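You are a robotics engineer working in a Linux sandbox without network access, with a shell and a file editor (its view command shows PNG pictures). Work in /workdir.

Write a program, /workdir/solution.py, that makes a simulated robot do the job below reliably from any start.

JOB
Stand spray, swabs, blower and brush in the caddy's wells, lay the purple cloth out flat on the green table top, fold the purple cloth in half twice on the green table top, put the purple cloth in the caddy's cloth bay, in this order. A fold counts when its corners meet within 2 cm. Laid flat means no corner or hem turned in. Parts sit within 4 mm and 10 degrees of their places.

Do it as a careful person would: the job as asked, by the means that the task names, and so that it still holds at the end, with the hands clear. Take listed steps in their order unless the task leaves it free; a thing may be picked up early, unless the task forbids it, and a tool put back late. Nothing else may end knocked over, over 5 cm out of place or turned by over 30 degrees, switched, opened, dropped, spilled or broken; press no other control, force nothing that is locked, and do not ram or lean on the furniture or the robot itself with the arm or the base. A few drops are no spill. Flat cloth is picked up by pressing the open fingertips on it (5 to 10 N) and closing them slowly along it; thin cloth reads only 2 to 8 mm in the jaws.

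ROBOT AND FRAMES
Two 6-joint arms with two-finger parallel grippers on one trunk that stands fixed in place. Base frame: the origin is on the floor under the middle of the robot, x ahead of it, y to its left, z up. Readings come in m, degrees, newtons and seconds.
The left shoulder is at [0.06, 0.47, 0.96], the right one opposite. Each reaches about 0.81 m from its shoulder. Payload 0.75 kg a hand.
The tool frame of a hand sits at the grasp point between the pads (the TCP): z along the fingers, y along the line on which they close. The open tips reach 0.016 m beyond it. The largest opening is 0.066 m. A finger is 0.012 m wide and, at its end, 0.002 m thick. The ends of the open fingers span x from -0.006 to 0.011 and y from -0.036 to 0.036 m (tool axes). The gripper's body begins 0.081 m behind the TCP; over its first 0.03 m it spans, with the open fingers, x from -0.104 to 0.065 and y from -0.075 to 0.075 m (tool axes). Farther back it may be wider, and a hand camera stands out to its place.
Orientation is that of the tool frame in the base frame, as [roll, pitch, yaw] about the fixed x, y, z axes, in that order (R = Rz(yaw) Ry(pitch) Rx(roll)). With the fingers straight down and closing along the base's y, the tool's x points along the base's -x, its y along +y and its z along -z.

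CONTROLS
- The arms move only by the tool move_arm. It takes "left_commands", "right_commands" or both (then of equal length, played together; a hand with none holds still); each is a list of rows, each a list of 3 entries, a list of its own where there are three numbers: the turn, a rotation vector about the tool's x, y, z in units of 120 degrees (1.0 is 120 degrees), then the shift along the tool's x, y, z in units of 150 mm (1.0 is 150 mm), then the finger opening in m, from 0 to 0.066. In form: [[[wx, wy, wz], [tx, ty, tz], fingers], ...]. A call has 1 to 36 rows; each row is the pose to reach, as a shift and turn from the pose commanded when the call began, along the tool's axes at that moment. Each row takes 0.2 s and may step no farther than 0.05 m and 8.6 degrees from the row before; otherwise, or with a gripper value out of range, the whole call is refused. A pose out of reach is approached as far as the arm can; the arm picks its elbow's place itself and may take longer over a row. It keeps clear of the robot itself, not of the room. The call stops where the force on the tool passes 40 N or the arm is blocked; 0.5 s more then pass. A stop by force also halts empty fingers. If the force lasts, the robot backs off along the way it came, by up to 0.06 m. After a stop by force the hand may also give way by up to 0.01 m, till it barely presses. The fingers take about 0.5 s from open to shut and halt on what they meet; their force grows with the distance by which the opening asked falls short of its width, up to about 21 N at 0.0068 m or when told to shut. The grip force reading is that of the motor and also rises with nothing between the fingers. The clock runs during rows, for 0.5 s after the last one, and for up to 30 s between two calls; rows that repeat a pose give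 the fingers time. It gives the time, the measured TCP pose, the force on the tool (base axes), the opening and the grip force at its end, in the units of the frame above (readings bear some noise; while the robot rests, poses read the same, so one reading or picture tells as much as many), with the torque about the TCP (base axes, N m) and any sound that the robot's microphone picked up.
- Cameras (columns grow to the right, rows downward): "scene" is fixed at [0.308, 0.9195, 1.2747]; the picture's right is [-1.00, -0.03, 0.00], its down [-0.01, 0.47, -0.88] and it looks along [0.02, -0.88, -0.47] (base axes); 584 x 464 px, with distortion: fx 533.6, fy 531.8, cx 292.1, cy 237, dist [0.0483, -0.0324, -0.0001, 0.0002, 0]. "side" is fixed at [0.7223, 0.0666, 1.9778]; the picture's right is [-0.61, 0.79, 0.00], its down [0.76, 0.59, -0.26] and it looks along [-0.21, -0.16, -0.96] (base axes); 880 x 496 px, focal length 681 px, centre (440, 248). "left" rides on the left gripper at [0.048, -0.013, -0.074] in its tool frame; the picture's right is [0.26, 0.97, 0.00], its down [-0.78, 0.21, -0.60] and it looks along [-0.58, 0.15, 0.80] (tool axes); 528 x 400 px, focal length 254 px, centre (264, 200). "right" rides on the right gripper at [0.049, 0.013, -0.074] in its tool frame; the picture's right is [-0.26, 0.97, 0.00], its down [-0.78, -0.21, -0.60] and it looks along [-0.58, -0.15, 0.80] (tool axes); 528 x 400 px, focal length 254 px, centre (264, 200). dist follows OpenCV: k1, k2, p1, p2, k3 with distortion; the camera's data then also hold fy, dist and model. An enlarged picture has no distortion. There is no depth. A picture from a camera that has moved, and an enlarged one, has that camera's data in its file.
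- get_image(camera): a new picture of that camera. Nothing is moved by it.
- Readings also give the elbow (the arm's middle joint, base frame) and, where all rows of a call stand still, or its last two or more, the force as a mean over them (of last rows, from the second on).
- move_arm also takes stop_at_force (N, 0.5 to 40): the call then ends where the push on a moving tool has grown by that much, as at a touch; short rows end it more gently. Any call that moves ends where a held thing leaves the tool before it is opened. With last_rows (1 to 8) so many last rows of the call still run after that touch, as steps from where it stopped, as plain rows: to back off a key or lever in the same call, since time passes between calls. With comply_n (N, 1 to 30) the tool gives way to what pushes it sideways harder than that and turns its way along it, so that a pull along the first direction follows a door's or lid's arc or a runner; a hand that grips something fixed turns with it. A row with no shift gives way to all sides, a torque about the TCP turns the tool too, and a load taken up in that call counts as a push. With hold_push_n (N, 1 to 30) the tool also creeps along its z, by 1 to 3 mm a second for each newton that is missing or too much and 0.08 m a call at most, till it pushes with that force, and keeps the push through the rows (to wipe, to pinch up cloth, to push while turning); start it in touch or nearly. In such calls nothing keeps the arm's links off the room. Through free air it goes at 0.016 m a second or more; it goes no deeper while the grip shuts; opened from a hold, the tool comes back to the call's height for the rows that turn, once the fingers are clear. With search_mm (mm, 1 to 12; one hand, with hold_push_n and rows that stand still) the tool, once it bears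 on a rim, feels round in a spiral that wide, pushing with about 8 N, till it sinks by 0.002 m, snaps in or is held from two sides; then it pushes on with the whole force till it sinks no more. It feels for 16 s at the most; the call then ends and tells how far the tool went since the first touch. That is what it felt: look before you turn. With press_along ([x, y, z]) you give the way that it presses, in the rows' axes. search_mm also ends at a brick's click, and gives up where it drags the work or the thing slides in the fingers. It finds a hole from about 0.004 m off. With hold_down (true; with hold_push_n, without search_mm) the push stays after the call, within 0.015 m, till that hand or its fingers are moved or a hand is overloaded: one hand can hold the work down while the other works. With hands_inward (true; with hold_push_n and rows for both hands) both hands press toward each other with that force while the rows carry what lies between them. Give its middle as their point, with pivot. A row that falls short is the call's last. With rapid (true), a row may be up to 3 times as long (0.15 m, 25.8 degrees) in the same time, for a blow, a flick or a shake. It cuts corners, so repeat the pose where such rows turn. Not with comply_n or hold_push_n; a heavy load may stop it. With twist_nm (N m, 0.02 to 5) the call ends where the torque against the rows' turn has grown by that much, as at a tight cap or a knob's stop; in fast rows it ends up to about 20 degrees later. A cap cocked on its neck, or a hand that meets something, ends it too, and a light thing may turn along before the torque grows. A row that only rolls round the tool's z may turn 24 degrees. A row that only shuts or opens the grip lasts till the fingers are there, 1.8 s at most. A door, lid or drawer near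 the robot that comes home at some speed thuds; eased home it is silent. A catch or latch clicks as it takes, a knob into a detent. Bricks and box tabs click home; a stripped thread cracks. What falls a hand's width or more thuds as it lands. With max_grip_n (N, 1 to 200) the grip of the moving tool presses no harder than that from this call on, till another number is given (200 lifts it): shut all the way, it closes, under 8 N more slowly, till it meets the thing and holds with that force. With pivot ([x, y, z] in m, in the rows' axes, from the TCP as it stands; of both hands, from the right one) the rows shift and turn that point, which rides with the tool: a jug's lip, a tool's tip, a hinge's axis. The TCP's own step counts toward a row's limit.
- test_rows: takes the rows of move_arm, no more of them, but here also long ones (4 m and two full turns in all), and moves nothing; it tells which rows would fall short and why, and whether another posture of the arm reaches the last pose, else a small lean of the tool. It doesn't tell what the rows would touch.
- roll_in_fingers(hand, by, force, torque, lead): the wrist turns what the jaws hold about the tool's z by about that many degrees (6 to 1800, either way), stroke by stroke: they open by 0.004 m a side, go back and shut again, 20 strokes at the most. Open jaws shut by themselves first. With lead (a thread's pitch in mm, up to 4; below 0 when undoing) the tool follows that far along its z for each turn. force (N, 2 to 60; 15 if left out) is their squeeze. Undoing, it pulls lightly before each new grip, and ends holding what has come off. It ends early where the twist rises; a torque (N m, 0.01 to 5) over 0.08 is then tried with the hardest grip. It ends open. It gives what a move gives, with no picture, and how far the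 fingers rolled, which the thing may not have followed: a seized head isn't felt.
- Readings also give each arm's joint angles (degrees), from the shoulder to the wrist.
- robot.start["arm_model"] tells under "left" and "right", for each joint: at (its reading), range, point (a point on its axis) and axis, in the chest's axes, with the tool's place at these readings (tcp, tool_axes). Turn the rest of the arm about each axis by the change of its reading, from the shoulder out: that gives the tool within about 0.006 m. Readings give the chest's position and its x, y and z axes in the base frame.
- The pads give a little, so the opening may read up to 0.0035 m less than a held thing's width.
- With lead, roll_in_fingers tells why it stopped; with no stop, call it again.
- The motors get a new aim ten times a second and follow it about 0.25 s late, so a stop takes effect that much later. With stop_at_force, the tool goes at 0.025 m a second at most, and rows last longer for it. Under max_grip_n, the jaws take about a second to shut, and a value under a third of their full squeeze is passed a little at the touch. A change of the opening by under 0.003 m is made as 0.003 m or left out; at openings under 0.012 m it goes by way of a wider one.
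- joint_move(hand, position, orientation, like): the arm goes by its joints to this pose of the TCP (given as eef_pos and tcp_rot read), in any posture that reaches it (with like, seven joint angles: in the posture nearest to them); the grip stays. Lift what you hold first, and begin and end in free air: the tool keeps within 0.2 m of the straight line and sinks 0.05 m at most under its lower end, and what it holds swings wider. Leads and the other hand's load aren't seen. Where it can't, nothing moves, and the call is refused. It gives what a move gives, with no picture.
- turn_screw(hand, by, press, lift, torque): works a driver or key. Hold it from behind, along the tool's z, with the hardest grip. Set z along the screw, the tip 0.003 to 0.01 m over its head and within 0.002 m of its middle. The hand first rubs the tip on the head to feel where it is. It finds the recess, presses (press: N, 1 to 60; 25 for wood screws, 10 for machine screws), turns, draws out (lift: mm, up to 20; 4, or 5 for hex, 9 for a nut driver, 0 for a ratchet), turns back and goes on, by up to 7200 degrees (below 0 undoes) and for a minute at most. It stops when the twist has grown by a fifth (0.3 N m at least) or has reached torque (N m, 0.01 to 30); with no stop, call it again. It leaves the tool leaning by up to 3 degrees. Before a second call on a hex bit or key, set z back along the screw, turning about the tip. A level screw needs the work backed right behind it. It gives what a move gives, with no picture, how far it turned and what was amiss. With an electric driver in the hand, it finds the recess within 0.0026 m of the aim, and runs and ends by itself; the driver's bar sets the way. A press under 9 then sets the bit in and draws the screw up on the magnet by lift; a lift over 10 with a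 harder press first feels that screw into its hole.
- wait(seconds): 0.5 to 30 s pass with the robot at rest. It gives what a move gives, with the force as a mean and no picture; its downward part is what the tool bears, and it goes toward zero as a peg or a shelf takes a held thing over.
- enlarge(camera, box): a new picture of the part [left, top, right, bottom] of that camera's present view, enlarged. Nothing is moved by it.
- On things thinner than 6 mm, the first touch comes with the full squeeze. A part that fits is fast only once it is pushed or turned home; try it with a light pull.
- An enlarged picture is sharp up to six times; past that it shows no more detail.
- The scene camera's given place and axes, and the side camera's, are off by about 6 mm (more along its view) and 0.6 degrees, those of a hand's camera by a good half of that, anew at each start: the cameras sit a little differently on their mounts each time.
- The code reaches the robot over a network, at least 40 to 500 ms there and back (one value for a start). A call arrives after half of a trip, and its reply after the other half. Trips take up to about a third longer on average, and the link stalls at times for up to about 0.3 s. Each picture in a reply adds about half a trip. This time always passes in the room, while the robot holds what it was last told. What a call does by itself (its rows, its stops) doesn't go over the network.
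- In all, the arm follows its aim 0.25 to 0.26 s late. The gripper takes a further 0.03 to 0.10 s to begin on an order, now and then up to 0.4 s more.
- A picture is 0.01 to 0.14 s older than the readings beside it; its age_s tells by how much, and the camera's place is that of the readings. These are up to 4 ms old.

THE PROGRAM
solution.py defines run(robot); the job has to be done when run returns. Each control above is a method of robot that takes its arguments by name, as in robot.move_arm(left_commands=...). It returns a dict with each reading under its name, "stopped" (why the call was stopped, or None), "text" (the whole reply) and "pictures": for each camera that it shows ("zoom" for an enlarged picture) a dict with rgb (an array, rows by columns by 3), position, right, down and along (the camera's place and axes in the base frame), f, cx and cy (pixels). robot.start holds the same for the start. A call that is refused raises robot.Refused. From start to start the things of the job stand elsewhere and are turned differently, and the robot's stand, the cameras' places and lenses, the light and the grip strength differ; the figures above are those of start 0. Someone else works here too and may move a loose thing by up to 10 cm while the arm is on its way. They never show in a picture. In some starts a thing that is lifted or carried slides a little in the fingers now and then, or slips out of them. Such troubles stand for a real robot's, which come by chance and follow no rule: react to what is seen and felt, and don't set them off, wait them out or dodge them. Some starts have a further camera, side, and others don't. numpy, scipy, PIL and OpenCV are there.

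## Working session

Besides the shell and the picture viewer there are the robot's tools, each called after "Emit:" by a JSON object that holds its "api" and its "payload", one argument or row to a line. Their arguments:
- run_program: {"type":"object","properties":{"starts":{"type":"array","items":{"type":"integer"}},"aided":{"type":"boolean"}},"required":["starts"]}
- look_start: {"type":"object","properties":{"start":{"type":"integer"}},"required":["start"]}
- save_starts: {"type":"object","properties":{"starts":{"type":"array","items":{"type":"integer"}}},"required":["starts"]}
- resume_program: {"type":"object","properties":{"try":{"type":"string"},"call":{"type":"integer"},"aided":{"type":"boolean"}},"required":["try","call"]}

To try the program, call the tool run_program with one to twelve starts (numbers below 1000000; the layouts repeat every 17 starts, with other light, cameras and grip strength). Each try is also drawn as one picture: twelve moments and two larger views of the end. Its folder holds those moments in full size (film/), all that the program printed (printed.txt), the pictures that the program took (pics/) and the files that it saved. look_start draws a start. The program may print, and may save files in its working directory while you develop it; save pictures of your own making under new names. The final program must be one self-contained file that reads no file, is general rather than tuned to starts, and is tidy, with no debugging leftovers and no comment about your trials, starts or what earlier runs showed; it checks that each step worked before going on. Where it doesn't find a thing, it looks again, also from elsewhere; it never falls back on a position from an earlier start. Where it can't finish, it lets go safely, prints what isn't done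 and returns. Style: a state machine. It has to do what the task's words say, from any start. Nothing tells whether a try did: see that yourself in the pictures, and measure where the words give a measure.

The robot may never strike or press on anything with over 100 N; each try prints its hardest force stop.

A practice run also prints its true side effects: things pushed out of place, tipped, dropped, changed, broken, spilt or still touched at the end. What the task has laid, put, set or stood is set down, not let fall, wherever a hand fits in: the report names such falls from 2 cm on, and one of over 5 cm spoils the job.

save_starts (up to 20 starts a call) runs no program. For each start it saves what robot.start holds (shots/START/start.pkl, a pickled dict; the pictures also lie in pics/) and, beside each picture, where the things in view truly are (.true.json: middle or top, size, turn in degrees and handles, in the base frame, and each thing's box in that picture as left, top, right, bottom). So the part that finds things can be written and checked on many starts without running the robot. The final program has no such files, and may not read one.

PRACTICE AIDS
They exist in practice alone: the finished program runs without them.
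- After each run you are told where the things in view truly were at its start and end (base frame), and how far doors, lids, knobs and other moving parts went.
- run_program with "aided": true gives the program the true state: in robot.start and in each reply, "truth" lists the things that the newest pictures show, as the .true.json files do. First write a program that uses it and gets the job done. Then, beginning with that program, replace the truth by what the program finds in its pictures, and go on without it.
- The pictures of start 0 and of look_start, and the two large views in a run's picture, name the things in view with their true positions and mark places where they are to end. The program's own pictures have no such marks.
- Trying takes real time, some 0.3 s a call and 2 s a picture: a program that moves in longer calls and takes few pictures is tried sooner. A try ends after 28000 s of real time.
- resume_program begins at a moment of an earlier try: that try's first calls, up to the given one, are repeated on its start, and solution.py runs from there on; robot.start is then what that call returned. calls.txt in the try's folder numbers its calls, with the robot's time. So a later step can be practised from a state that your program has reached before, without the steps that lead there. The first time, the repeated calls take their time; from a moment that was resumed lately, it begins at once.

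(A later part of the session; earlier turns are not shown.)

```bash
cd /workdir; cat src/z_job.py; cat src/g_spread.py
```

```text
# ------------------------------------------------------------------ the job

class Job:
    """The state machine. Each state is a method that returns the next state, or None at the end."""

    TIME = 4600     # the seconds that the job may take
    SLACK = 0.004   # how much a shape of the cloth may be off beyond its aim, and still be within what is asked

    def __init__(self, robot):
        self.site = Site(Rig(robot))
        self.stocker = Stocker(self.site)
        self.hands = ClothHands(self.site)
        self.spreader = Spreader(self.hands)
        self.folder = Folder(self.spreader)
        self.name = self.near = None    # the thing that is being put away, and where it was last
        self.cloth = self.sheet = None  # the cloth as it was last seen
        self.folds = 0                  # how many folds were begun since it lay flat
        self.neat = True                # whether each shape since then was clearly within what is asked
        self.stowed = False
        self.visits = collections.Counter()

    def count(self, what, limit):
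        """Gives up when the same thing has been tried too often, or too long."""
        self.visits[what] += 1
        if self.visits[what] > limit or self.time > self.TIME:
            raise GiveUp(f"too many tries to {what}")

    @property
    def time(self):
        return self.site.rig.reply["time_s"]

    @property
    def slack(self):
        """How far off a shape is put up with. It grows as the time for another try runs out."""
        return np.interp(self.time, [900, self.TIME - 1000, self.TIME - 300], [0, self.SLACK, 0.025])

    def run(self, state):
        while state:
            DEV.state(self, state)  # DEV
            try:
                state = state()
            except GiveUp as reason:
                print("giving up:", reason)
                state = self.give_up
            except (Trouble, ArithmeticError, LookupError, ValueError) as trouble:
                print("trouble:", trouble)
                None if isinstance(trouble, Trouble) else DEV.show(_tb.format_exc())  # DEV
                state = self.recover

    def survey(self):
        self.site.survey()
        self.stocker.take_stock()
        return self.next_thing

    def next_thing(self):
        self.name = next((name for name in SHAPES if name not in self.stocker.seated), None)
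        if self.name is None:
            return self.finish if self.stowed else self.inspect
        self.near = None
        return self.pick if self.name in self.site.things else self.seek

    def seek(self):
        self.count(f"find the {self.name}", 8)
        self.stocker.seek(self.name, self.near)
        return self.pick

    def pick(self):
        self.count(f"pick up the {self.name}", 9)
        thing = self.site.things[self.name]
        self.near = thing.along(0.04)
        hand, grasp = self.stocker.plan_pick(thing)
        DEV.show("   grasp", hand, "yaw %.0f lean %.0f" % (lean_and_yaw(grasp.R)[1], np.degrees(norm(lean_and_yaw(grasp.R)[0]))))  # DEV
        return self.seat if self.stocker.pick(hand, self.name, grasp) else self.seek

    def seat(self):
        stocker = self.stocker
        for _ in range(2):
            goal = stocker.fit_to_seat(stocker.hand, stocker.held)
            if goal is None:
                break
            stocker.carry(goal)
            if stocker.seat():
                stocker.let_go()
                return self.check_seat
        return self.set_aside

    def check_seat(self):
        stocker, well = self.stocker, self.site.caddy.well(self.name)
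        if stocker.is_seated(self.name, self.site.look("left")) or stocker.is_seated(self.name, stocker.glance(well)):
            stocker.seated.append(self.name)
            return self.next_thing
        self.near = well
        return self.seek

    def set_aside(self):
        """Puts the held thing down where it can be taken with a better grasp."""
        stocker = self.stocker
        near = self.site.arms[stocker.hand].pose.p
        goal = (stocker.fit_to_stand(stocker.hand, stocker.held, near)
                or stocker.fit_to_lay(stocker.hand, stocker.held, near))
        if goal is None:
            raise GiveUp(f"there is no place to put the {self.name} down")
        self.near = goal.p
        stocker.set_down(goal)
        return self.seek

    def recover(self):
        """After a stop or a loss: goes on from what the hand now holds."""
        self.count("recover", 25)
        stocker = self.stocker
        if self.site.table is None:
            return self.survey
        if self.name is None:
            self.spreader.put_down()
            return self.check_wells if self.stowed else self.inspect
        if stocker.hand and self.site.arms[stocker.hand].width > 0.003:
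            stocker.feel_and_see()
            stocker.lift(0.06)
            return self.seat
        if stocker.hand:
            self.near = self.site.arms[stocker.hand].pose.p
            stocker.hand = stocker.held = None
        for hand, arm in self.site.arms.items():
            if arm.pose.tip[2] < Site.SAFE_Z - 0.02:
                self.site.rig.go(hand, arm.drawn_in(stocker.backed_off(self.site.rig.aimed(hand), 0.12)), step=0.025)
        thing = self.site.things.get(self.name)
        if thing and norm((thing.foot - self.site.caddy.well(self.name))[:2]) < 0.01:
            return self.check_seat
        return self.seek

    def inspect(self):
        """Looks at the cloth, and goes on from the shape that it has."""
        self.count("get the cloth into shape", 80)
        self.cloth = self.hands.scan(flat=self.folds > 0)
        self.sheet = Sheet(self.cloth)
        DEV.sheet(self.site, self.sheet)  # DEV
        if self.site.caddy.beyond_bay(self.cloth.middle[None])[0] < 0:
            return self.check_bay
        while self.folds and not self.sheet.folded(self.folds, self.slack):
            self.folds -= 1
        if self.folds:
            self.neat &= self.sheet.folded(self.folds, self.SLACK)
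            return self.fold if self.folds == 1 else self.stow
        if self.spreader.rough_corners(self.sheet):
            return self.smooth
        self.neat = self.sheet.flat(self.SLACK)
        return self.fold if self.sheet.flat(self.slack) else self.spread

    def spread(self):
        self.spreader.open_out(self.cloth)
        return self.inspect

    def smooth(self):
        self.spreader.smooth(self.cloth, self.sheet)
        return self.inspect

    def fold(self):
        self.folds += 1
        (self.folder.fold_once if self.folds == 1 else self.folder.fold_again)(self.sheet)
        return self.inspect

    def stow(self):
        self.stocker.check_caddy()
        self.folder.stow(self.sheet)
        return self.check_bay

    def check_bay(self):
        self.count("put the cloth in the bay", 6)
        self.cloth = self.hands.scan(flat=True, hand="left", z=CLOTH_Z + Caddy.FLOOR_Z)
        self.stocker.follow_caddy(self.cloth.views[0])
        self.sheet = Sheet(self.cloth)
        beyond = self.site.caddy.beyond_bay(self.cloth.outline)
        DEV.sheet(self.site, self.sheet); DEV.show("   beyond bay %.4f" % beyond.max(), self.site.caddy.place)  # DEV
        if beyond.min() > 0:
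            return self.inspect
        self.stowed = self.folds == 2 and beyond.max() < 0.004 and self.sheet.folded(2, self.slack + 0.01)
        return self.check_wells if self.stowed else self.fetch

    def fetch(self):
        self.folds = 0
        self.folder.fetch(self.cloth)
        return self.inspect

    def check_wells(self):
        """Makes sure that the work with the cloth has left the four things in their wells."""
        stocker, doubtful = self.stocker, list(self.stocker.seated)
        for aside in (80, 0, 40, -40):
            wells = [self.site.caddy.well(name) for name in doubtful]
            view = wells and stocker.glance(np.mean(wells, 0), (aside, 0))
            doubtful = [name for name in doubtful if view and not stocker.is_seated(name, view)]
        for name in doubtful:
            stocker.look_for_stray(name)
        return self.next_thing

    def finish(self):
        for hand in HANDS:
            self.site.park(hand)
        if self.stowed and not self.neat:
            print("not sure: the cloth's corners may not meet within 2 cm")
        return None

    def give_up(self):
        """Lets go safely and tells what is not done."""
        for step in self.set_aside if self.stocker.hand else self.spreader.put_down, self.finish:
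                step()
        undone = [f"the {name} is not in its well" for name in SHAPES if name not in self.stocker.seated]
        undone += ["the cloth is not folded twice"] * (self.folds < 2) + ["the cloth is not in its bay"] * (not self.stowed)
        print("not done:", "; ".join(undone) or "the last check")
        return None


def run(robot):
    job = Job(robot)
    job.run(job.survey)
# ------------------------------------------------------------------ laying the cloth out flat

class Spreader:
    """Opens the cloth: hangs it from two corners and draws it onto the table over the near edge."""

    def __init__(self, hands):
        self.hands, self.site, self.arms = hands, hands.site, hands.arms
        self.smoothed = []      # the corners that were smoothed since the cloth was laid: (place, what it lacked)
        self.tried = []         # the pairs of places at which the cloth could not be lifted
        self.shifts = 0         # how often it was slid since it was lifted
        self.hanging = False    # whether it may hang over the table's edge from the hands

    @property
    def edge(self):
        return max(self.site.table.low[0], Site.STAND_X) + 0.007

    @property
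    def brink(self):
        """The x at which the cloth hangs before it is drawn onto the table."""
        return max(self.edge - 0.06, Site.STAND_X + 0.022)

    @property
    def wall(self):
        """The y at which the caddy begins."""
        return self.site.caddy.pose.point(np.r_[Caddy.HALF, 0] * [[1, -1, 0], [-1, -1, 0]])[:, 1].min()

    @property
    def lane(self):
        """The y along which the left hand draws the cloth, past the caddy."""
        return self.wall - 0.046

    def choose_pairs(self, cloth):
        """Pairs of corners for the left and the right hand, the likeliest ends of one hem first.

        Best, the cloth lies to the right of the way from one to the other: it is then laid with the same face up.
        Of a cloth that was laid before, the left hem is taken: what the hands spoilt then comes to hang free.
        """
        ways = (160, 55), (55, -55), (-160, -55), (125, -125), (90, -90)
        pairs = [(cloth.extreme(a, 0.03), cloth.extreme(b, 0.03)) for a, b in ways]
        if cloth.area < 0.3 * CLOTH_SIDE ** 2:
            left, right = cloth.extreme(80, 0.06), cloth.extreme(-110, 0.075)
            far = cloth.between(left, right)
            pairs = [(far, right), (left, far)][::1 if far.quality > 0.1 else -1] + [(left, right)] + pairs
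        pairs = [(left, right) for left, right in pairs if 0.1 < norm(left.tip - right.tip) < 1.08 * CLOTH_SIDE]
        return sorted(pairs, key=lambda pair: sum(norm(pair[0].tip - a) + norm(pair[1].tip - b) < 0.04 for a, b in self.tried))

    def plan_pinches(self, left, right):
        """For each hand a pose to take its corner in, and how it turns to bring the hem in line; or None.

        The jaws close along the hem, so that the hem stays straight between the hands.
        """
        line, choices = unit(right.tip - left.tip), []
        for hand, corner, aside in zip(HANDS, (left, right), (0.0, 0.24)):
            hem = max((side * hem for hem in corner.hems for side in (-1, 1)), key=lambda hem: hem @ line)
            way, arm, yaws = heading(hem if corner.quality > 0.3 else line), self.arms[hand], []
            by = wrap(-90 - way)
            for side, off in itertools.product((90, -90), (0, -15, 15, -30, 30)):
                first = wrap(way + side + off - arm.bearing(corner.tip))
                last = first + arm.bearing(corner.tip) + by - arm.bearing((self.edge + 0.2, self.lane - aside))
                if abs(first) < 158 and abs(last) < 150:
                    yaws.append(((off / 25) ** 2 + (first / 250) ** 2 + (last / 100) ** 2, way + side + off))
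            choices.append([(cost, pose, by) for cost, pose in itertools.islice(self.hands.pinches(hand, corner, yaws), 16)])
            if not choices[-1]:
                return None
        pairs = sorted(itertools.product(*choices), key=lambda pair: pair[0][0] + pair[1][0])
        return next(((a[1:], b[1:]) for a, b in pairs[:120] if self.hands.apart(a[1].shifted(0.04 * UP), b[1])), None)

    def shift_for(self, cloth, corners):
        """A slide and turn that keep the cloth on the free table and let the hands take two corners; or None."""
        steps, front = np.arange(-0.4, 0.4, 0.02), self.site.caddy.pose.p[0] - Caddy.HALF[0]
        moves = []
        for angle in (0, -15, 15, -30, 30):
            shifts = np.array(list(itertools.product(steps, steps, [angle])))
            points = cloth.moved(cloth.outline[::10], (0, 0, angle)) + shifts[:, None, :2]
            moves += list(shifts[(points[..., 0].min(1) > max(self.edge, Site.STAND_X + 0.03) + 0.006)
                                 & ((points - (front, self.wall)).min(2).max(1) < -0.015)])

        def moved(move):
            return [Corner(cloth.moved(corner.tip, move), direction(heading(corner.inward) + move[2]), corner.quality)
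                    for corner in corners]

        def strain(move):
            reaches = [norm(corner.tip - arm.shoulder[:2]) for corner, arm in zip(moved(move), self.arms.values())]
            return (0.05 * norm(move[:2]) + (move[2] / 200) ** 2
                    + 10 * norm(np.maximum(np.subtract(reaches, (0.59, 0.66)), 0)) ** 2)

        def works(move):
            return self.plan_pinches(*moved(move))

        first = next(filter(works, sorted(moves, key=strain)[:16]), None)
        if first is None:
            return None
        move = np.mean([move for move in moves if norm(move - first) < 0.03 and works(move)], axis=0)
        return move if norm(move) > 0.012 else None

    def shift(self, cloth, move):
        """Slides and turns the whole cloth, by a spot from which it trails along like that."""
        DEV.show("   shift", move)  # DEV
        self.shifts += 1
        way = unit(move[:2])
        ahead = 0.55 * ((cloth.outline - cloth.middle) @ way).max()
        aside = np.clip(0.14 * cloth.area * np.radians(move[2]) / max(norm(move[:2]), 0.01), -0.09, 0.09)
        spot = cloth.inside(cloth.middle + ahead * way + aside * direction(heading(way) - 90), 0.03)
        self.hands.drag(spot, cloth.moved(spot, move) - spot, move[2])

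    def hang(self, corners, plan):
        """Lifts the cloth by two corners and stretches it. Returns the hands' axes and their distance."""
        hands = self.hands
        hands.make_way()
        for hand, corner, (pose, _) in zip(HANDS, corners, plan):
            hands.pinch(hand, pose, corner.inward)
        a, b = (self.arms[hand].pose.tip[:2] for hand in HANDS)
        goal, by, way = np.array([self.edge + 0.1, self.lane - 0.02]), wrap(-90 - heading(b - a)), []
        for share, height in ((0.05, 0.1), (0.3, 0.2), (0.65, 0.29), (1, 0.34)):
            tip = at(a + share * (goal - a), TABLE_Z + height)
            line = at(direction(heading(b - a) + share * by), 0) * min(norm(b - a), 0.21)
            axes = [spin(share * own) @ steeper(pose.R, 45 - 25 * share) for pose, own in plan]
            way.append(hands.both_aloft((tip, tip + line), axes))
        hands.together(way)
        return axes, hands.stretch() - 0.004

    def lay(self, axes, span, overturned):
        """Draws the hanging cloth onto the table, away from the robot; the table's edge opens what is curled under."""
        hands, edge, brink = self.hands, self.edge, self.brink
        if brink < edge:
            way, far = [(brink, 0.34), (brink, 0.2), (brink, 0.06), (edge + 0.02, 0.04), (edge + 0.1, 0.03)], edge + 0.325
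        else:
            way = [(brink + x, height) for x, height in ((0, 0.34), (0, 0.3), (0.05, 0.22), (0.13, 0.13), (0.22, 0.05))]
            far = brink + 0.315

        def places(x):
            return [np.array([x, self.wall - 0.03 - hands.GAP - aside]) for aside in (0, span)]

        for x in np.arange(far, way[-1][0], -0.012):
            level = [hands.level_like(hand, [place, place + (0, 0.025 * side)], R)
                     for hand, place, R, side in zip(HANDS, places(x), axes, (1, -1))]
            if all(R is not None for R in level):
                end = [tip_pose(at(place, TABLE_Z + 0.012), R) for place, R in zip(places(x), level)]
                if hands.apart(*end):
                    break
        else:
            x, overturned = way[-1][0] + 0.04, True
            end = hands.both_aloft([at(place, TABLE_Z + 0.016) for place in places(x)], axes)
        DEV.snap("hang", "scene")  # DEV
        self.hanging = True
        hands.together([hands.both_aloft([at(place, TABLE_Z + height) for place in places(mark)], axes)
                        for mark, height in way] + [[pose.shifted(0.012 * UP) for pose in end], end])
        self.hanging = False
        DEV.snap("laid"); DEV.show("   laid", overturned, "short %.3f" % (far - x), "t", DEV.time)  # DEV
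        hands.middle = np.mean(places(x - 0.1), 0)
        for hand, outward in () if overturned else (("right", direction(-90)), ("left", direction(90))):
            hands.unpinch(hand, outward)
        DEV.snap("unpinched")  # DEV
        hands.release("right")
        self.draw_on(places(x - 0.008), np.array([far - x, 0]))

    def draw_on(self, places, rest):
        """Takes the left hand off the hem between two places; if it was too short, the right draws the cloth on."""
        hands, pose = self.hands, None
        for share in (0.5, 0.65, 0.8, 1) if norm(rest) > 0.01 else ():
            place = places[0] + share * (places[1] - places[0])
            poses = (tip_pose(at(place, TABLE_Z), R) for yaw in (0, 15, 30, 50)
                     for R in hands.levels("right", [place, place + rest], yaw))
            pose = next((pose for pose in poses if all(hands.apart(self.arms["left"].pose.shifted(a * UP), pose.shifted(b * UP))
                                                       for a, b in ((0, 0), (0, 0.1), (0.06, 0)))), None)
            if pose:
                hands.touch("right", pose, hands.GAP, 3)
                break
        hands.release("left")
        if pose:
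            hands.slide("right", rest)
            hands.middle = hands.middle + rest

    def open_out(self, cloth):
        """One step toward an open cloth: slides it within reach, or hangs and lays it."""
        over = self.edge + 0.004 - cloth.outline[:, 0].min()
        if over > 0 and self.shifts < 5:
            hangs = np.ptp(cloth.outline[cloth.outline[:, 0] < self.edge + 0.004, 1])
            self.shift(cloth, np.array([min(over + 0.03 + 0.3 * hangs, 0.12), 0, 0]))
            return
        pairs = self.choose_pairs(cloth)
        for may_shift in self.shifts < 3, self.shifts < 6:
            for left, right in pairs:
                plan = self.plan_pinches(left, right)
                DEV.show("   pair", DEV.which(self.site, left), DEV.which(self.site, right), plan is not None)  # DEV
                if plan:
                    self.tried.append((left.tip, right.tip))
                    self.shifts = 0
                    overturned = (cloth.middle - left.tip) @ direction(heading(right.tip - left.tip) + 90) > 0
                    axes, span = self.hang((left, right), plan)
                    if span > CLOTH_SIDE - 0.025:   # these are opposite corners: it would only be laid doubled
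                        self.put_down()
                    else:
                        self.lay(axes, span, overturned)
                    self.tried, self.smoothed = [], []
                    return
                by = self.shift_for(cloth, (left, right)) if may_shift else None
                if by is not None:
                    self.shift(cloth, by)
                    return
        self.shifts = 0
        self.shift(cloth, at(np.array([self.edge + 0.17, self.lane - 0.15]) - cloth.middle, -20))

    def rough_corners(self, sheet):
        """The corners that are turned in, and that smoothing has not yet failed to help."""
        rough = []
        for k, tip in enumerate(sheet.corners if sheet.open else []):
            before = [lack for way, lack in self.smoothed if way @ unit(tip - sheet.middle) > 0.8]
            helped = not before or len(before) < 3 and sheet.lacks[k] < before[-1] - 0.004
            if helped and sheet.lacks[k] > Sheet.ROUND:
                rough.append(k)
        return rough

    def smooth(self, cloth, sheet):
        """Sweeps the rough corners outward, from behind where their tips lie if they are turned in."""
        done, corners = False, self.rough_corners(sheet)
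        for k in corners:
            out, first = unit(sheet.corners[k] - sheet.middle), max(2 * sheet.lacks[k] + 0.018, 0.045)
            if self.hands.smooth(sheet.corners[k] - first * out, out):
                DEV.show("   smoothed", k, "%.3f" % first)  # DEV
                if first > 0.062:
                    self.hands.smooth(sheet.corners[k] - 0.048 * out, out)
                self.smoothed.append((out, sheet.lacks[k]))
                done = True
        if not done and sheet.outline[:, 1].max() > self.wall - 0.09:
            self.shift(cloth, np.array([0, self.wall - 0.11 - sheet.outline[:, 1].max(), 0]))
        elif not done:
            self.smoothed += [(unit(sheet.corners[k] - sheet.middle), 0.0) for k in corners]

    def put_down(self):
        """Lets go of the cloth, wherever the hands are; a hand that holds it aloft first lays it on the table."""
        hands, hanging, self.hanging = self.hands, self.hanging, False
        aloft = [hand for hand, arm in self.arms.items() if hands.holds(hand) and (hanging or arm.pose.tip[2] > TABLE_Z + 0.06)]
        for hand, arm in self.arms.items():
            arm.aim = arm.read
            if hand not in aloft[-1:] and (arm.opening < 0.02 or arm.pose.tip[2] < TABLE_Z + 0.1):
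                hands.release(hand)
        if hands.span() < 0.3:
            hands.part()
        for hand in aloft[-1:]:
            arm, y = self.arms[hand], self.lane - (0.03 if hand == "left" else 0.15)
            start = self.edge + 0.08
            end = np.clip(arm.shoulder[0] + np.sqrt(max(0.69 ** 2 - (arm.shoulder[1] - y) ** 2, 0)), start, start + 0.14)
            self.site.use(hand)
            self.site.move(hand, hands.aloft(hand, at(arm.pose.tip, TABLE_Z + 0.34), steeper(arm.pose.R, 10)),
                           *[hands.aloft(hand, at((x, y), TABLE_Z + height), hand_axes(arm.bearing((x, y))))
                             for x, height in ((start, 0.34), (0.4 * start + 0.6 * end, 0.12), (end, 0.025))])
            hands.release(hand)
            hands.middle = np.array([(start + end) / 2, y])
```

```bash
cd /workdir; cat src/c_survey.py; cat src/dev.py; cat exp/full.py exp/res.py exp/r1.py
```

```text
# ------------------------------------------------------------------ getting to know the place

# points on the outside of a gripper, tool frame
HAND_BODY = np.array([[x, y, z] for x, y, z in
                      [(0.065, 0.0, -0.075), (0.03, 0.075, -0.081), (0.03, -0.075, -0.081), (-0.04, 0.075, -0.081),
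                       (-0.04, -0.075, -0.081), (-0.104, 0.03, -0.081), (-0.104, -0.03, -0.081),
                       (-0.14, 0.03, -0.14), (-0.14, -0.03, -0.14), (-0.11, 0.0, -0.2), (0.04, 0.0, -0.14),
                       (0.04, 0.0, -0.2)]])


@functools.lru_cache(64)
def hand_skin(opening):
    """Points all over the fingers and the lower side of a gripper, tool frame."""
    back = np.linspace(0, 0.097, 9)
    fingers = [np.c_[x, side * y, 0.016 - back] for side in (-1, 1)
               for x in (-0.006 - 0.15 * back, 0.011 + 0.15 * back)
               for y in (opening / 2 + 0 * back, opening / 2 + 0.003 + 0.36 * back)]
    rail = [(x, y, -0.081) for x in np.linspace(-0.04, 0.03, 5) for y in np.linspace(-0.075, 0.075, 11)]
    bracket = [(x, y, -0.081) for x in np.linspace(-0.104, -0.055, 4) for y in np.linspace(-0.03, 0.03, 5)]
    camera = [(x, y, -0.068) for x in (0.04, 0.055, 0.068) for y in np.linspace(-0.036, 0.036, 5)]
    return np.concatenate(fingers + [rail, bracket, camera, HAND_BODY])


class Site:
    """What is known of the place, and the free moves within it."""

    SAFE_Z = TABLE_Z + 0.19
    STAND_X, STAND_Z = 0.18, 0.833      # the front and the top of the plate that the arms stand on

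    def __init__(self, rig):
        self.rig, self.arms = rig, rig.arms
        self.caddy = self.table = None
        self.plain = {hand: View(rig.start["pictures"][hand]) for hand in HANDS}
        self.fingers = {}
        self.views = []
        self.things = {}
        self.balance = {hand: np.ones(3, np.float32) for hand in HANDS}

    def look(self, hand, around=None):
        """A picture from the hand, enlarged to the given points if there are any."""
        arm = self.arms[hand]
        box = None
        if around is not None:
            pixels = self.plain[hand].placed(arm.camera(arm.q, arm.read @ arm.mount)).project(around)
            size = np.array(self.plain[hand].rgb.shape[1::-1])
            half = np.clip((np.ptp(pixels, axis=0) / size).max(), 0.2, 1.0) * size / 2
            middle = np.clip((pixels.min(0) + pixels.max(0)) / 2, half, size - half)
            box = np.r_[middle - half, middle + half]
        view = self.rig.look(hand, box)
        view.balance = self.balance[hand]
        if hand in self.fingers:
            fingers = np.uint8(self.fingers[hand])
            if view.width < OPEN - 0.003:
                cv2.fillConvexPoly(fingers, cv2.convexHull(cv2.findNonZero(fingers)), 1)
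            scale = view.f / self.plain[hand].f
            shift = view.centre - scale * self.plain[hand].centre
            view.hidden = cv2.warpAffine(fingers, np.c_[scale * np.eye(2), shift],
                                         view.rgb.shape[1::-1], flags=cv2.INTER_NEAREST) > 0
        return view

    def clear_of_walls(self, pose, gap=0.015):
        body = pose.point(HAND_BODY)
        if self.table is None:
            return body[:, 0].max() < self.caddy.pose.p[0] + 0.22
        return body[:, 0].max() < self.table.high[0] - gap and body[:, 1].min() > self.table.low[1] + gap

    def clear_of_stand(self, pose, opening, gap=0.01):
        body = pose.point(hand_skin(opening))
        return bool(np.all((body[:, 0] > self.STAND_X + gap) | (body[:, 2] > self.STAND_Z + gap)))

    def reaches(self, hand, pose, margin):
        """Whether the arm gets to the pose, with the back of its elbow off the side wall."""
        q = self.arms[hand].posture(pose, margin)
        if q is None or self.table is None:
            return q is not None
        joints = self.arms[hand].chain(q)[1]
        return joints[2, 1] - 0.11 * unit((joints[4] - joints[2])[:2])[1] > self.table.low[1] + 0.02

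    def allows(self, hand, *poses, opening=OPEN, margin=3.0):
        return all(self.clear_of_walls(pose) and self.clear_of_stand(pose, opening) and self.reaches(hand, pose, margin)
                   for pose in poses)

    def room(self, points, but=None):
        """How far the points keep from the caddy and from the things."""
        local = self.caddy.pose.local(points)
        tray = np.linalg.norm(np.maximum(abs(local) - [*Caddy.HALF, Caddy.INSERT_Z], 0), axis=1).min()
        return min([tray] + [thing.gap(points) for name, thing in self.things.items() if name != but])

    def move(self, hand, *poses, **options):
        stopped = self.rig.go(hand, *poses, **options)
        if stopped:
            raise Trouble(f"the {hand} hand was stopped on its way ({stopped})")
        arm = self.arms[hand]
        if norm(arm.read.p - arm.aim.p) > 0.035:
            arm.aim = arm.read
            raise Trouble(f"the {hand} hand did not get where it was sent")

    def unwind(self, hand):
        """Raises a hand whose wrist has flipped over, and turns the wrist back."""
        arm = self.arms[hand]
        if abs(arm.q[3]) > np.radians(100) or arm.q[4] < 0:
            DEV.show("   !! unwind", hand, np.degrees(arm.q).round())  # DEV
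            rises = np.arange(0.03, self.SAFE_Z + 0.08 - arm.pose.tip[2], 0.03)
            if len(rises):
                self.rig.send({hand: [(arm.drawn_in(arm.aim.shifted(by * UP)), arm.opening) for by in rises]})
            bearing = arm.bearing(arm.pose.p)
            self.rig.unwind(hand, tip_pose(at(arm.shoulder[:2] + 0.42 * direction(bearing), TABLE_Z + 0.32), hand_axes(bearing)))

    def travel(self, hand, pose, opening=None, height=SAFE_Z, step=0.045):
        """Goes to the pose, by way of a safe height."""
        self.unwind(hand)
        arm, here = self.arms[hand], self.rig.aimed(hand)
        way = []
        if norm(here.tip[:2] - pose.tip[:2]) > 0.03:
            for end in (here, pose):
                if end.tip[2] < height - 0.01:
                    way.append(arm.drawn_in(end.shifted(UP * (height - end.tip[2]))))
        self.move(hand, *way, pose, opening=opening, step=step)

    def park(self, hand):
        tip = [0.33, 0.44 * np.sign(self.arms[hand].shoulder[1]), TABLE_Z + 0.3]
        if norm(self.arms[hand].pose.tip - tip) > 0.03:
            self.travel(hand, tip_pose(tip, hand_axes(0)), opening=OPEN)

    def use(self, hand):
        """Gets the other hand out of this one's way."""
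        self.park("left" if hand == "right" else "right")

    def viewpoint(self, hand, target, yaw, lean, distance):
        """A pose from which the hand's camera shows the target beyond the fingertips."""
        axes = hand_axes(yaw, lean)
        line = unit([-0.3, 0.0, 1.0])
        return Pose(target - axes @ (self.arms[hand].mount.p + distance * line), axes)

    def survey(self):
        """Finds caddy and table, and learns from the caddy how far off the arms' readings are."""
        self.caddy = self.find_caddy()
        sightings, corners = [], {}
        for hand in HANDS:
            self.use(hand)
            views = []
            for pose in self.caddy_viewpoints(hand):
                self.travel(hand, pose)
                views.append(self.look(hand))
            fingers = finger_pixels(views)
            self.fingers[hand] = ndimage.binary_dilation(fingers, iterations=3)
            corners[hand] = (views[0], finger_corners(self.arms[hand], views[0], fingers))
            green = np.median(np.concatenate([view.rgb[is_green(view.rgb)] for view in views]), axis=0)
            self.balance[hand] = np.float32(TABLE_TINT / green)
            for view in views:
                view.hidden, view.balance = self.fingers[hand], self.balance[hand]
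            if hand == "left":
                self.caddy = Caddy.search(views) or self.caddy
            fits = [fit for fit in (self.caddy.align(v, Caddy.WELLS) for v in views) if fit]
            if len(fits) < 4:
                raise Trouble(f"the {hand} camera did not see the caddy well")
            sightings += fits
            self.views += views
        self.caddy = calibrate(self.arms, self.caddy, sightings, corners)
        self.refresh_views()
        fits = [fit for fit in (self.caddy.align(v, Caddy.WELLS, rough=False) for v in self.views) if fit]
        self.caddy = calibrate(self.arms, self.caddy, fits, corners)
        self.refresh_views()
        DEV.show("calib", len(sightings), len(fits), self.caddy.place)  # DEV
        DEV.show("calib miss", np.array([np.median(abs(m(v.placed(v.arm.camera(v.q, v.read)), self.caddy))) for v, m in fits]))  # DEV
        for tip, yaw in (([0.3, -0.25, 0.36], 10), ([0.3, -0.38, 0.36], -40)):
            self.travel("right", tip_pose(np.add(tip, UP * TABLE_Z), hand_axes(yaw)))
            self.views.append(self.look("right"))
        self.table = Table(self.views, self.caddy)
        [DEV.view("survey", v) for v in self.views]  # DEV
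        DEV.show("table", self.table.low, self.table.high)  # DEV

    def refresh_views(self):
        for view in self.views:
            view.pose = view.arm.camera(view.q, view.read)

    def find_caddy(self):
        caddy = Caddy.search(list(self.plain.values()))
        if caddy is None:
            for hand in HANDS:
                self.park(hand)
            height, width = self.rig.start["pictures"]["scene"]["rgb"].shape[:2]
            caddy = Caddy.search([self.rig.look("scene", (0, 0, width, height))])
        if caddy is None:
            raise Trouble("the caddy was not found")
        return caddy

    def caddy_viewpoints(self, hand):
        """Poses from which the hand sees the caddy, as different from each other as they can be."""
        arm, poses = self.arms[hand], []
        target = self.caddy.pose.p
        for swing in range(-80, 81, 20):
            for lean in (-15, 0, 15, 30, 45):
                for distance in (0.29, 0.35, 0.42, 0.5):
                    pose = self.viewpoint(hand, target, arm.bearing(target) + swing, lean, distance)
                    if (pose.tip[2] > self.SAFE_Z - 0.02 and pose.p[0] > 0.27 and abs(pose.p[1]) < 0.4
                            and pose.p[1] * np.sign(arm.shoulder[1]) > -0.12 and self.allows(hand, pose)):
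                        poses.append(pose)
        if len(poses) < 5:
            raise Trouble(f"the {hand} hand cannot get a view of the caddy")
        angles = np.array([arm.solve(pose) for pose in poses]) * [2, 2, 2, 1.5, 1.5, 0.7]
        chosen = [int(np.argmax(np.linalg.norm(angles - angles.mean(0), axis=1)))]
        while len(chosen) < min(8, len(poses)):
            chosen.append(int(np.linalg.norm(angles[:, None] - angles[chosen], axis=2).min(1).argmax()))
        return [poses[i] for i in sorted(chosen)]
import time as _time, builtins as _bi, traceback as _tb
class TimeUp(BaseException): pass
import pickle as _pickle, base64 as _b64, zlib as _zlib
np.set_printoptions(precision=4, suppress=True, linewidth=220)
class _Dev:
    def __init__(s): s.calls=0; s.time=0; s.truth={}; s.n=0; s.log=[]; s.t=0
    def attach(s, robot):
        s.robot=robot; s.fixed=None
        for t in robot.start.get('truth',[]): s.truth[t['name']]=t
    def show(s,*a): print(*a, flush=True)
    def snap(s, tag, cam='side', centre=None, half=0.33):
        p=s.fixed.get(cam)
        if p is None: return
        v=View(dict(p,rgb=np.zeros((1,1,3),'u1'))); H,W=p['shape']
        c=np.array(centre if centre is not None else s.centre)
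        q=v.project(np.array([c+[a*half*.75,b*half*.75,z] for a in(-1,1) for b in(-1,1) for z in ((0,) if cam=='side' else (0,.3))]))
        lo=np.clip(q.min(0),0,[W,H]); hi=np.clip(q.max(0),0,[W,H])
        r=s.robot.enlarge(camera=cam,box=[int(lo[0]),int(lo[1]),int(hi[0]),int(hi[1])])
        for t in r.get('truth',[]): s.truth[t['name']]=t
        z=View(r['pictures']['zoom']); im=z.rgb
        if cam=='side':
            g=np.linspace(half,-half,440); im=z.sample(im,np.stack(np.broadcast_arrays(c[0]+g[:,None],c[1]+g[None],.745),-1))
        else: im=cv2.resize(im,(556,440))
        s.save(tag,im)
        t=s.truth.get('purple cloth')
        if t and 'truth' in r: print('  snap',s.n-1,tag,np.array(t['own_corners']).tolist(),t['lies_open'],t['top_z'],{k:v for k,v in t.items() if k not in('name','centre','corners','top_z','own_corners','lies_open','box')})
    def save(s,tag,im):
        cv2.imwrite('d%03d_%s.png'%(s.n,tag),np.clip(im,0,255).astype('u1')[...,::-1] if im.ndim==3 else np.clip(im,0,255).astype('u1')); s.n+=1
    def view(s,tag,v,**extra):
        d=dict(png=cv2.imencode('.png',v.rgb)[1],p=v.pose.p,R=v.pose.R,f=v.f,centre=v.centre,hidden=np.packbits(v.hidden),truth=dict(s.truth),**extra)
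        if hasattr(v,'hand'): d.update(hp=v.hand.p,hR=v.hand.R,q=v.q,width=v.width,arm=v.arm.name,rp=v.read.p,rR=v.read.R,balance=getattr(v,'balance',None))
        s.t+=1; s.keep('v%03d_%s'%(s.t,tag),d)
    def keep(s,name,obj):
        open(name+'.pkl','wb').write(_pickle.dumps(obj))
DEV=_Dev()
def dev_state(site):
    st=site.rig.robot.start if not hasattr(site,'start0') else site.start0
    st0={k:v for k,v in st.items() if k not in('pictures','text')}; st0['pictures']={c:dict({k:v for k,v in p.items() if k!='rgb'},shape=p['rgb'].shape[:2] if 'shape' not in p else p['shape'],rgb=np.zeros((1,1,3),'u1')) for c,p in st['pictures'].items()}
    return dict(start=st0,errors={h:a.errors for h,a in site.arms.items()},caddy=site.caddy.place,table=(site.table.low,site.table.high),fingers={h:np.packbits(m) for h,m in site.fingers.items()},balance=site.balance)
def dev_site(robot):
    """A surveyed Site: from the embedded state when resuming, else by surveying."""
    DEV.attach(robot)
    if STATE is None or robot.start.get('time_s',1)==0:
        DEV.fixed={c:dict({k:v for k,v in p.items() if k!='rgb'},shape=p['rgb'].shape[:2]) for c,p in robot.start['pictures'].items()}
        site=Site(Rig(robot)); site.survey(); DEV.keep('state',dev_state(site))
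    else:
        here=np.array(robot.get_image(camera='scene')['pictures']['scene']['position']); now=robot.start
        S=min(_pickle.loads(_zlib.decompress(_b64.b64decode(STATE))),key=lambda S:norm(S['start']['pictures']['scene']['position']-here))
        for h in HANDS: S['start']['pictures'][h]['rgb']=np.zeros((400,528,3),'u1')
        class _R: start=S['start']
        rig=Rig(_R); rig.robot=robot
        if 'left_eef_pos' not in now: now=robot.wait(seconds=.5)
        rig.note(now); site=Site(rig); site.start0=S['start']; DEV.fixed=S['start']['pictures']
        for h,a in rig.arms.items():
            a.errors=S['errors'][h]; a.aim=a.read; a.opening=OPEN if a.width>.06 else (0.0 if now[h+'_finger_force']>3 or a.width<.008 else a.width)
            site.fingers[h]=np.unpackbits(S['fingers'][h])[:400*528].reshape(400,528)>0
        site.balance=S.get('balance',site.balance); site.caddy=Caddy(*S['caddy']); site.table=Table.__new__(Table); site.table.low,site.table.high=S['table']; DEV.keep('state',S)
    DEV.centre=np.array([(site.table.low[0]+site.table.high[0])/2-.03,site.caddy.pose.p[1]-.44,.74])
    return site
def load_view(path):
    d=_pickle.load(open(path,'rb')); v=View.__new__(View); v.rgb=cv2.imdecode(d['png'],1); v.pose=Pose(d['p'],d['R']); v.f=d['f']; v.centre=d['centre']
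    H,W=v.rgb.shape[:2]; v.hidden=np.unpackbits(d['hidden'])[:H*W].reshape(H,W)>0; v.d=d
    v.balance=d.get('balance'); v.balance=np.ones(3,'f') if v.balance is None else v.balance; v.paints=None
    if 'hp' in d: v.hand=Pose(d['hp'],d['hR']); v.q=d['q']; v.width=d['width']; v.read=Pose(d['rp'],d['rR'])
    return v
def dev_foot(tag,fp,site=None,marks=(),size=440):
    im=np.clip(np.where(fp.seen[0][...,None],fp.pictures[0],np.where(fp.seen[-1][...,None],fp.pictures[-1],fp.pictures[len(fp.pictures)//2]))*1.25,0,255).astype('u1').copy()
    px=lambda p:tuple(np.round((np.asarray(p)[:2]-fp.origin)/fp.cell).astype(int))
    if fp.found:
        for p,b in list(zip(fp.outline,fp.blur))[::2]: cv2.circle(im,px(p),1,(255,255,255) if b<.003 else (255,128,0) if b<.006 else (255,0,0),-1)
    if site is not None and 'purple cloth' in DEV.truth:
        for p in DEV.mine(site,DEV.truth['purple cloth']['own_corners']): cv2.circle(im,px(p),5,(255,255,0),1)
    for a,b in marks: cv2.arrowedLine(im,px(a),px(b),(0,255,255),2,tipLength=.1)
    im=np.ascontiguousarray(im.transpose(1,0,2)[::-1,::-1]); n=im.shape[0]
    for c in (fp.corners if fp.found else []):
        q=n-1-np.array(px(c.tip))[::-1]; cv2.putText(im,'%d'%(c.quality*100),tuple(int(t) for t in q-[6,4]),0,.5,(255,40,40),2 if c.quality>.2 else 1)
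    DEV.save(tag,cv2.resize(im,(size,size),interpolation=cv2.INTER_AREA))
def _mine(site,p):
    if 'yellow cleaning caddy' in DEV.truth: c=DEV.truth['yellow cleaning caddy']['centre']
    else: c=np.round((site.caddy.place[:2]-[0,.04])/.05)*.05+[0,.04]
    return site.caddy.pose.point(np.array(p)-[c[0],c[1],.74])
DEV.mine=_mine; DEV.foot=dev_foot
TN={'spray':'blue spray bottle','swabs':'white swab pot','blower':'red dust blower','brush':'dusting brush'}
class Spy:
    def __init__(s,r): s.r=r; s.start=r.start; s.Refused=r.Refused; s.n=0
    def __getattr__(s,n):
        f=getattr(s.r,n)
        def g(**k):
            if _time.time()>getattr(DEV,'deadline',1e18): raise TimeUp()
            o=f(**k); s.n+=1; DEV.calls=s.n
            if isinstance(o,dict):
                for t in o.get('truth',[]) or []: DEV.truth[t['name']]=t
                DEV.time=o.get('time_s',getattr(DEV,'time',0))
                snd=[l for l in o.get('text','').splitlines() if 'sound' in l or 'heard' in l]
                if o.get('stopped') or snd: print('   !!',n,str(o.get('stopped'))[:110],snd)
            return o
        return g
def _things(site,names):
    o=[]
    for n in names:
        t=DEV.truth.get(TN[n]); th=site.things[n]
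        o.append('%s %.2f %s'%(n,th.fit,((th.along(th.shape.height/2)-DEV.mine(site,t['centre']))*1e3).round().astype(int) if t else th.foot.round(3)))
    print('   notice',' | '.join(o))
def _offset(n):
    t=DEV.truth.get(TN[n]); c=DEV.truth.get('yellow cleaning caddy')
    if not t or not c: return ''
    w=Caddy(*c['centre'][:2],np.radians(c['yaw']+90)).well(n)
    return 'true %s %s'%(((np.array(t['centre'])-[0,0,SHAPES[n].height/2]-w)*1e3).round().astype(int),t['tilt'])
DEV.things=_things; DEV.offset=_offset

def _scanned(site,fp,views,tag='scan'):
    for v in views: DEV.view(tag,v,scan=DEV.n,caddy=site.caddy.place,table=(site.table.low,site.table.high))
    t=DEV.truth.get('purple cloth'); DEV.foot(tag,fp,site)
    if not fp.found: print('   scan: nothing'); return
    print('   %s d%03d area %.2f'%(tag,DEV.n-1,fp.area/CLOTH_SIDE**2),'' if not len(fp.unseen) else 'PART%d'%len(fp.unseen),*([] if not t else ['open',t['lies_open'],(DEV.mine(site,t['own_corners'])*1e3-[0,0,740]).round().astype(int).tolist()]))
def _which(site,c):
    t=DEV.truth.get('purple cloth')
    if not t: return 'q%.2f'%c.quality
    d=np.linalg.norm(DEV.mine(site,t['own_corners'])[:,:2]-c.tip,axis=1); return '#%d+%d q%.2f'%(d.argmin(),d.min()*1e3,c.quality)
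DEV.scanned=_scanned; DEV.which=_which

def _sheet(site,s):
    t=DEV.truth.get('purple cloth'); r=lambda a:(np.array(a)*1e3).round().astype(int).tolist()
    if s.fill>.85 and s.sides.min()>.12: print('     sheet',r(s.sides),'fill %.2f'%s.fill,'lacks',r(s.lacks),'raised',r(s.raised),'at',r(s.corners[s.corners.sum(1).argmin()]),*([] if not t else ['pairs',sorted(r([norm(np.subtract(a,b)) for a,b in itertools.combinations(t['own_corners'],2)]))]))
def _way(F,way):
    if not getattr(DEV,'ways',0): return
    for pair in way: print('     ',*['%s y%4.0f l%3.0f %s %s%s'%((p.tip*1e3-[0,0,740]).round().astype(int),lean_and_yaw(p.R)[1],np.degrees(norm(lean_and_yaw(p.R)[0])),np.degrees(np.arctan2(p.R[:2,2],-p.R[2,2])).round().astype(int),'' if F.hands.clear(p,0.) else 'HIT',''if F.site.allows(h,p,opening=0.,margin=1.4) else 'FAR') for h,p in zip(HANDS,pair)],'' if F.hands.apart(*pair) else 'CLASH')
DEV.sheet=_sheet; DEV.way=_way

def _moved(H,tag):
    """True shifts of the corners across the ridge since the hands pressed, and their distances from the ridge line."""
    if 'purple cloth' not in DEV.truth: return
    DEV.robot.get_image(camera='scene'); C=DEV.mine(H.site,DEV.truth['purple cloth']['own_corners'])[:,:2]
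    a,b=(arm.pose.tip[:2] for arm in H.arms.values()); n=direction(heading(b-a)+90); d=(C-a)@n; o=np.lexsort((d,((C-a)@(b-a)/norm(b-a)**2>.5)))
    if tag is None: DEV.order=o
    print('      ',tag or 'pressed',(d[DEV.order]*1e3).round().astype(int),'w',[x.width for x in H.arms.values()])
DEV.moved=_moved

def _close(F,tag):
    p=DEV.fixed.get('scene')
    if p is None: return
    v=View(dict(p,rgb=np.zeros((1,1,3),'u1'))); H,W=p['shape']
    c=np.mean([a.pose.tip[:2] for a in F.arms.values()],0)
    q=v.project(np.array([[c[0]+a,c[1]+b,z] for a in(-.1,.17) for b in(-.08,.08) for z in(.74,.94)]))
    lo=np.clip(q.min(0),0,[W,H]); hi=np.clip(q.max(0),0,[W,H])
    r=DEV.robot.enlarge(camera='scene',box=[int(lo[0]),int(lo[1]),int(hi[0]),int(hi[1])]); DEV.save(tag,cv2.resize(r['pictures']['zoom']['rgb'],(556,440)))
    t=[t for t in r.get('truth',[]) if t['name']=='purple cloth']
    if t: print('  close',DEV.n-1,tag,((DEV.mine(F.site,t[0]['own_corners'])-F.arms['right'].pose.tip)*1e3).round().astype(int).tolist())
def _mid(F,way):
    if not hasattr(DEV,'deadline') or abs(way[-1][0].tip[1]-way[-1][1].tip[1])<.08: return
    DEV.close(F,'far'); n=2 if len(way)>7 else 1
    for k in range(2):
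        F.hands.together(way[3:3+n],step=.02); del way[3:3+n]; DEV.close(F,'mid'); n=1
DEV.close=_close; DEV.mid=_mid
MINUTES=58
def print(*a,**k):
    with open('log.txt','a') as f: _bi.print(*a,file=f)
class DevJob(Job):
    slack=.004
    def next_thing(self):
        s=super().next_thing()
        if s==self.finish and AGAIN:
            print('FINISHED'); DEV.trail.append('FINISHED'); self.stowed=False; return self.fetch
        return s
AGAIN=True
def dev_job(robot):
    robot=Spy(robot); DEV.attach(robot); DEV.t0=_time.time(); DEV.deadline=DEV.t0+60*MINUTES; DEV.trail=[]
    DEV.fixed={c:dict({k:v for k,v in p.items() if k!='rgb'},shape=p['rgb'].shape[:2]) for c,p in robot.start['pictures'].items()}
    return robot,DevJob(robot)
def dev_state_hook(job,state):
    site=job.site
    if site.table is not None:
        DEV.centre=np.array([(site.table.low[0]+site.table.high[0])/2-.03,site.caddy.pose.p[1]-.36,.74])
        if state.__name__=='inspect' and 'inspect' not in DEV.trail: DEV.keep('state',dev_state(site))
    DEV.trail.append(state.__name__)
    print(state.__name__,job.name or '','call',DEV.calls,'t',DEV.time,'real %.1f'%((_time.time()-DEV.t0)/60))
DEV.state=dev_state_hook
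def run(robot):
    robot,job=dev_job(robot); end='done'
    try: job.run(job.survey)
    except GiveUp as e: end='GIVEUP %s'%e
    except TimeUp: end='TIMEUP'
    except Exception: end='CRASH'; print(_tb.format_exc())
    cloth=[s for s in DEV.trail if s in('spread','smooth','fold','stow','recover','fetch','give_up','FINISHED')]
    _bi.print(end,len(job.stocker.seated),' '.join(cloth),'calls',DEV.calls,'real %.0f'%((_time.time()-DEV.t0)/60)); print('END',end)
# resumed job: FOLDS = folds done so far, STEPS = how many states to run
def dev_resume(robot,folds,steps):
    robot=Spy(robot); site=dev_site(robot); DEV.t0=_time.time(); DEV.trail=['inspect']
    job=Job.__new__(Job); Job.__init__.__globals__['Site'],keep=(lambda rig:site),Site
    Job.__init__.__globals__['Rig'],keep2=(lambda r:None),Rig
    job.__init__(robot); Job.__init__.__globals__['Site']=keep; Job.__init__.__globals__['Rig']=keep2
    for n in SHAPES: site.things[n]=Thing(n,site.caddy.well(n,Caddy.FLOOR_Z)); job.stocker.seated.append(n)
    DEV.job=job; job.folds=folds; robot.get_image(camera='scene'); job.hands.middle=DEV.mine(site,DEV.truth['purple cloth']['centre'])[:2]
    def hook(job,state):
        DEV.trail.append(state.__name__)
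        if len(DEV.trail)>steps+1: raise TimeUp()
        print(state.__name__,'call',DEV.calls,'real %.1f'%((_time.time()-DEV.t0)/60))
    DEV.state=hook
    try: job.run(job.inspect)
    except TimeUp: pass
def run(robot):
    print('clock',_time.strftime('%H:%M:%S')); dev_resume(robot,1,5); print('clock',_time.strftime('%H:%M:%S'))
```

```bash
cd /workdir; ls runs | sed 's/_start.*//' | uniq -c | tail -40
```

```text
      1 055
      1 056
      1 057
      1 058
      1 059
      1 060
      1 061
      1 062
      1 063
      1 064
      1 065
      1 066
      1 067
      1 068
      1 069
      1 070
      1 071
      1 072
      1 073
      1 074
      1 075
      1 076
     12 077
      1 078
      1 079
      1 080
      1 081
      1 082
      1 083
     12 084
      1 085
      1 086
      1 087
      1 088
      1 089
      1 090
      1 091
      1 092
     12 093
     12 094
```

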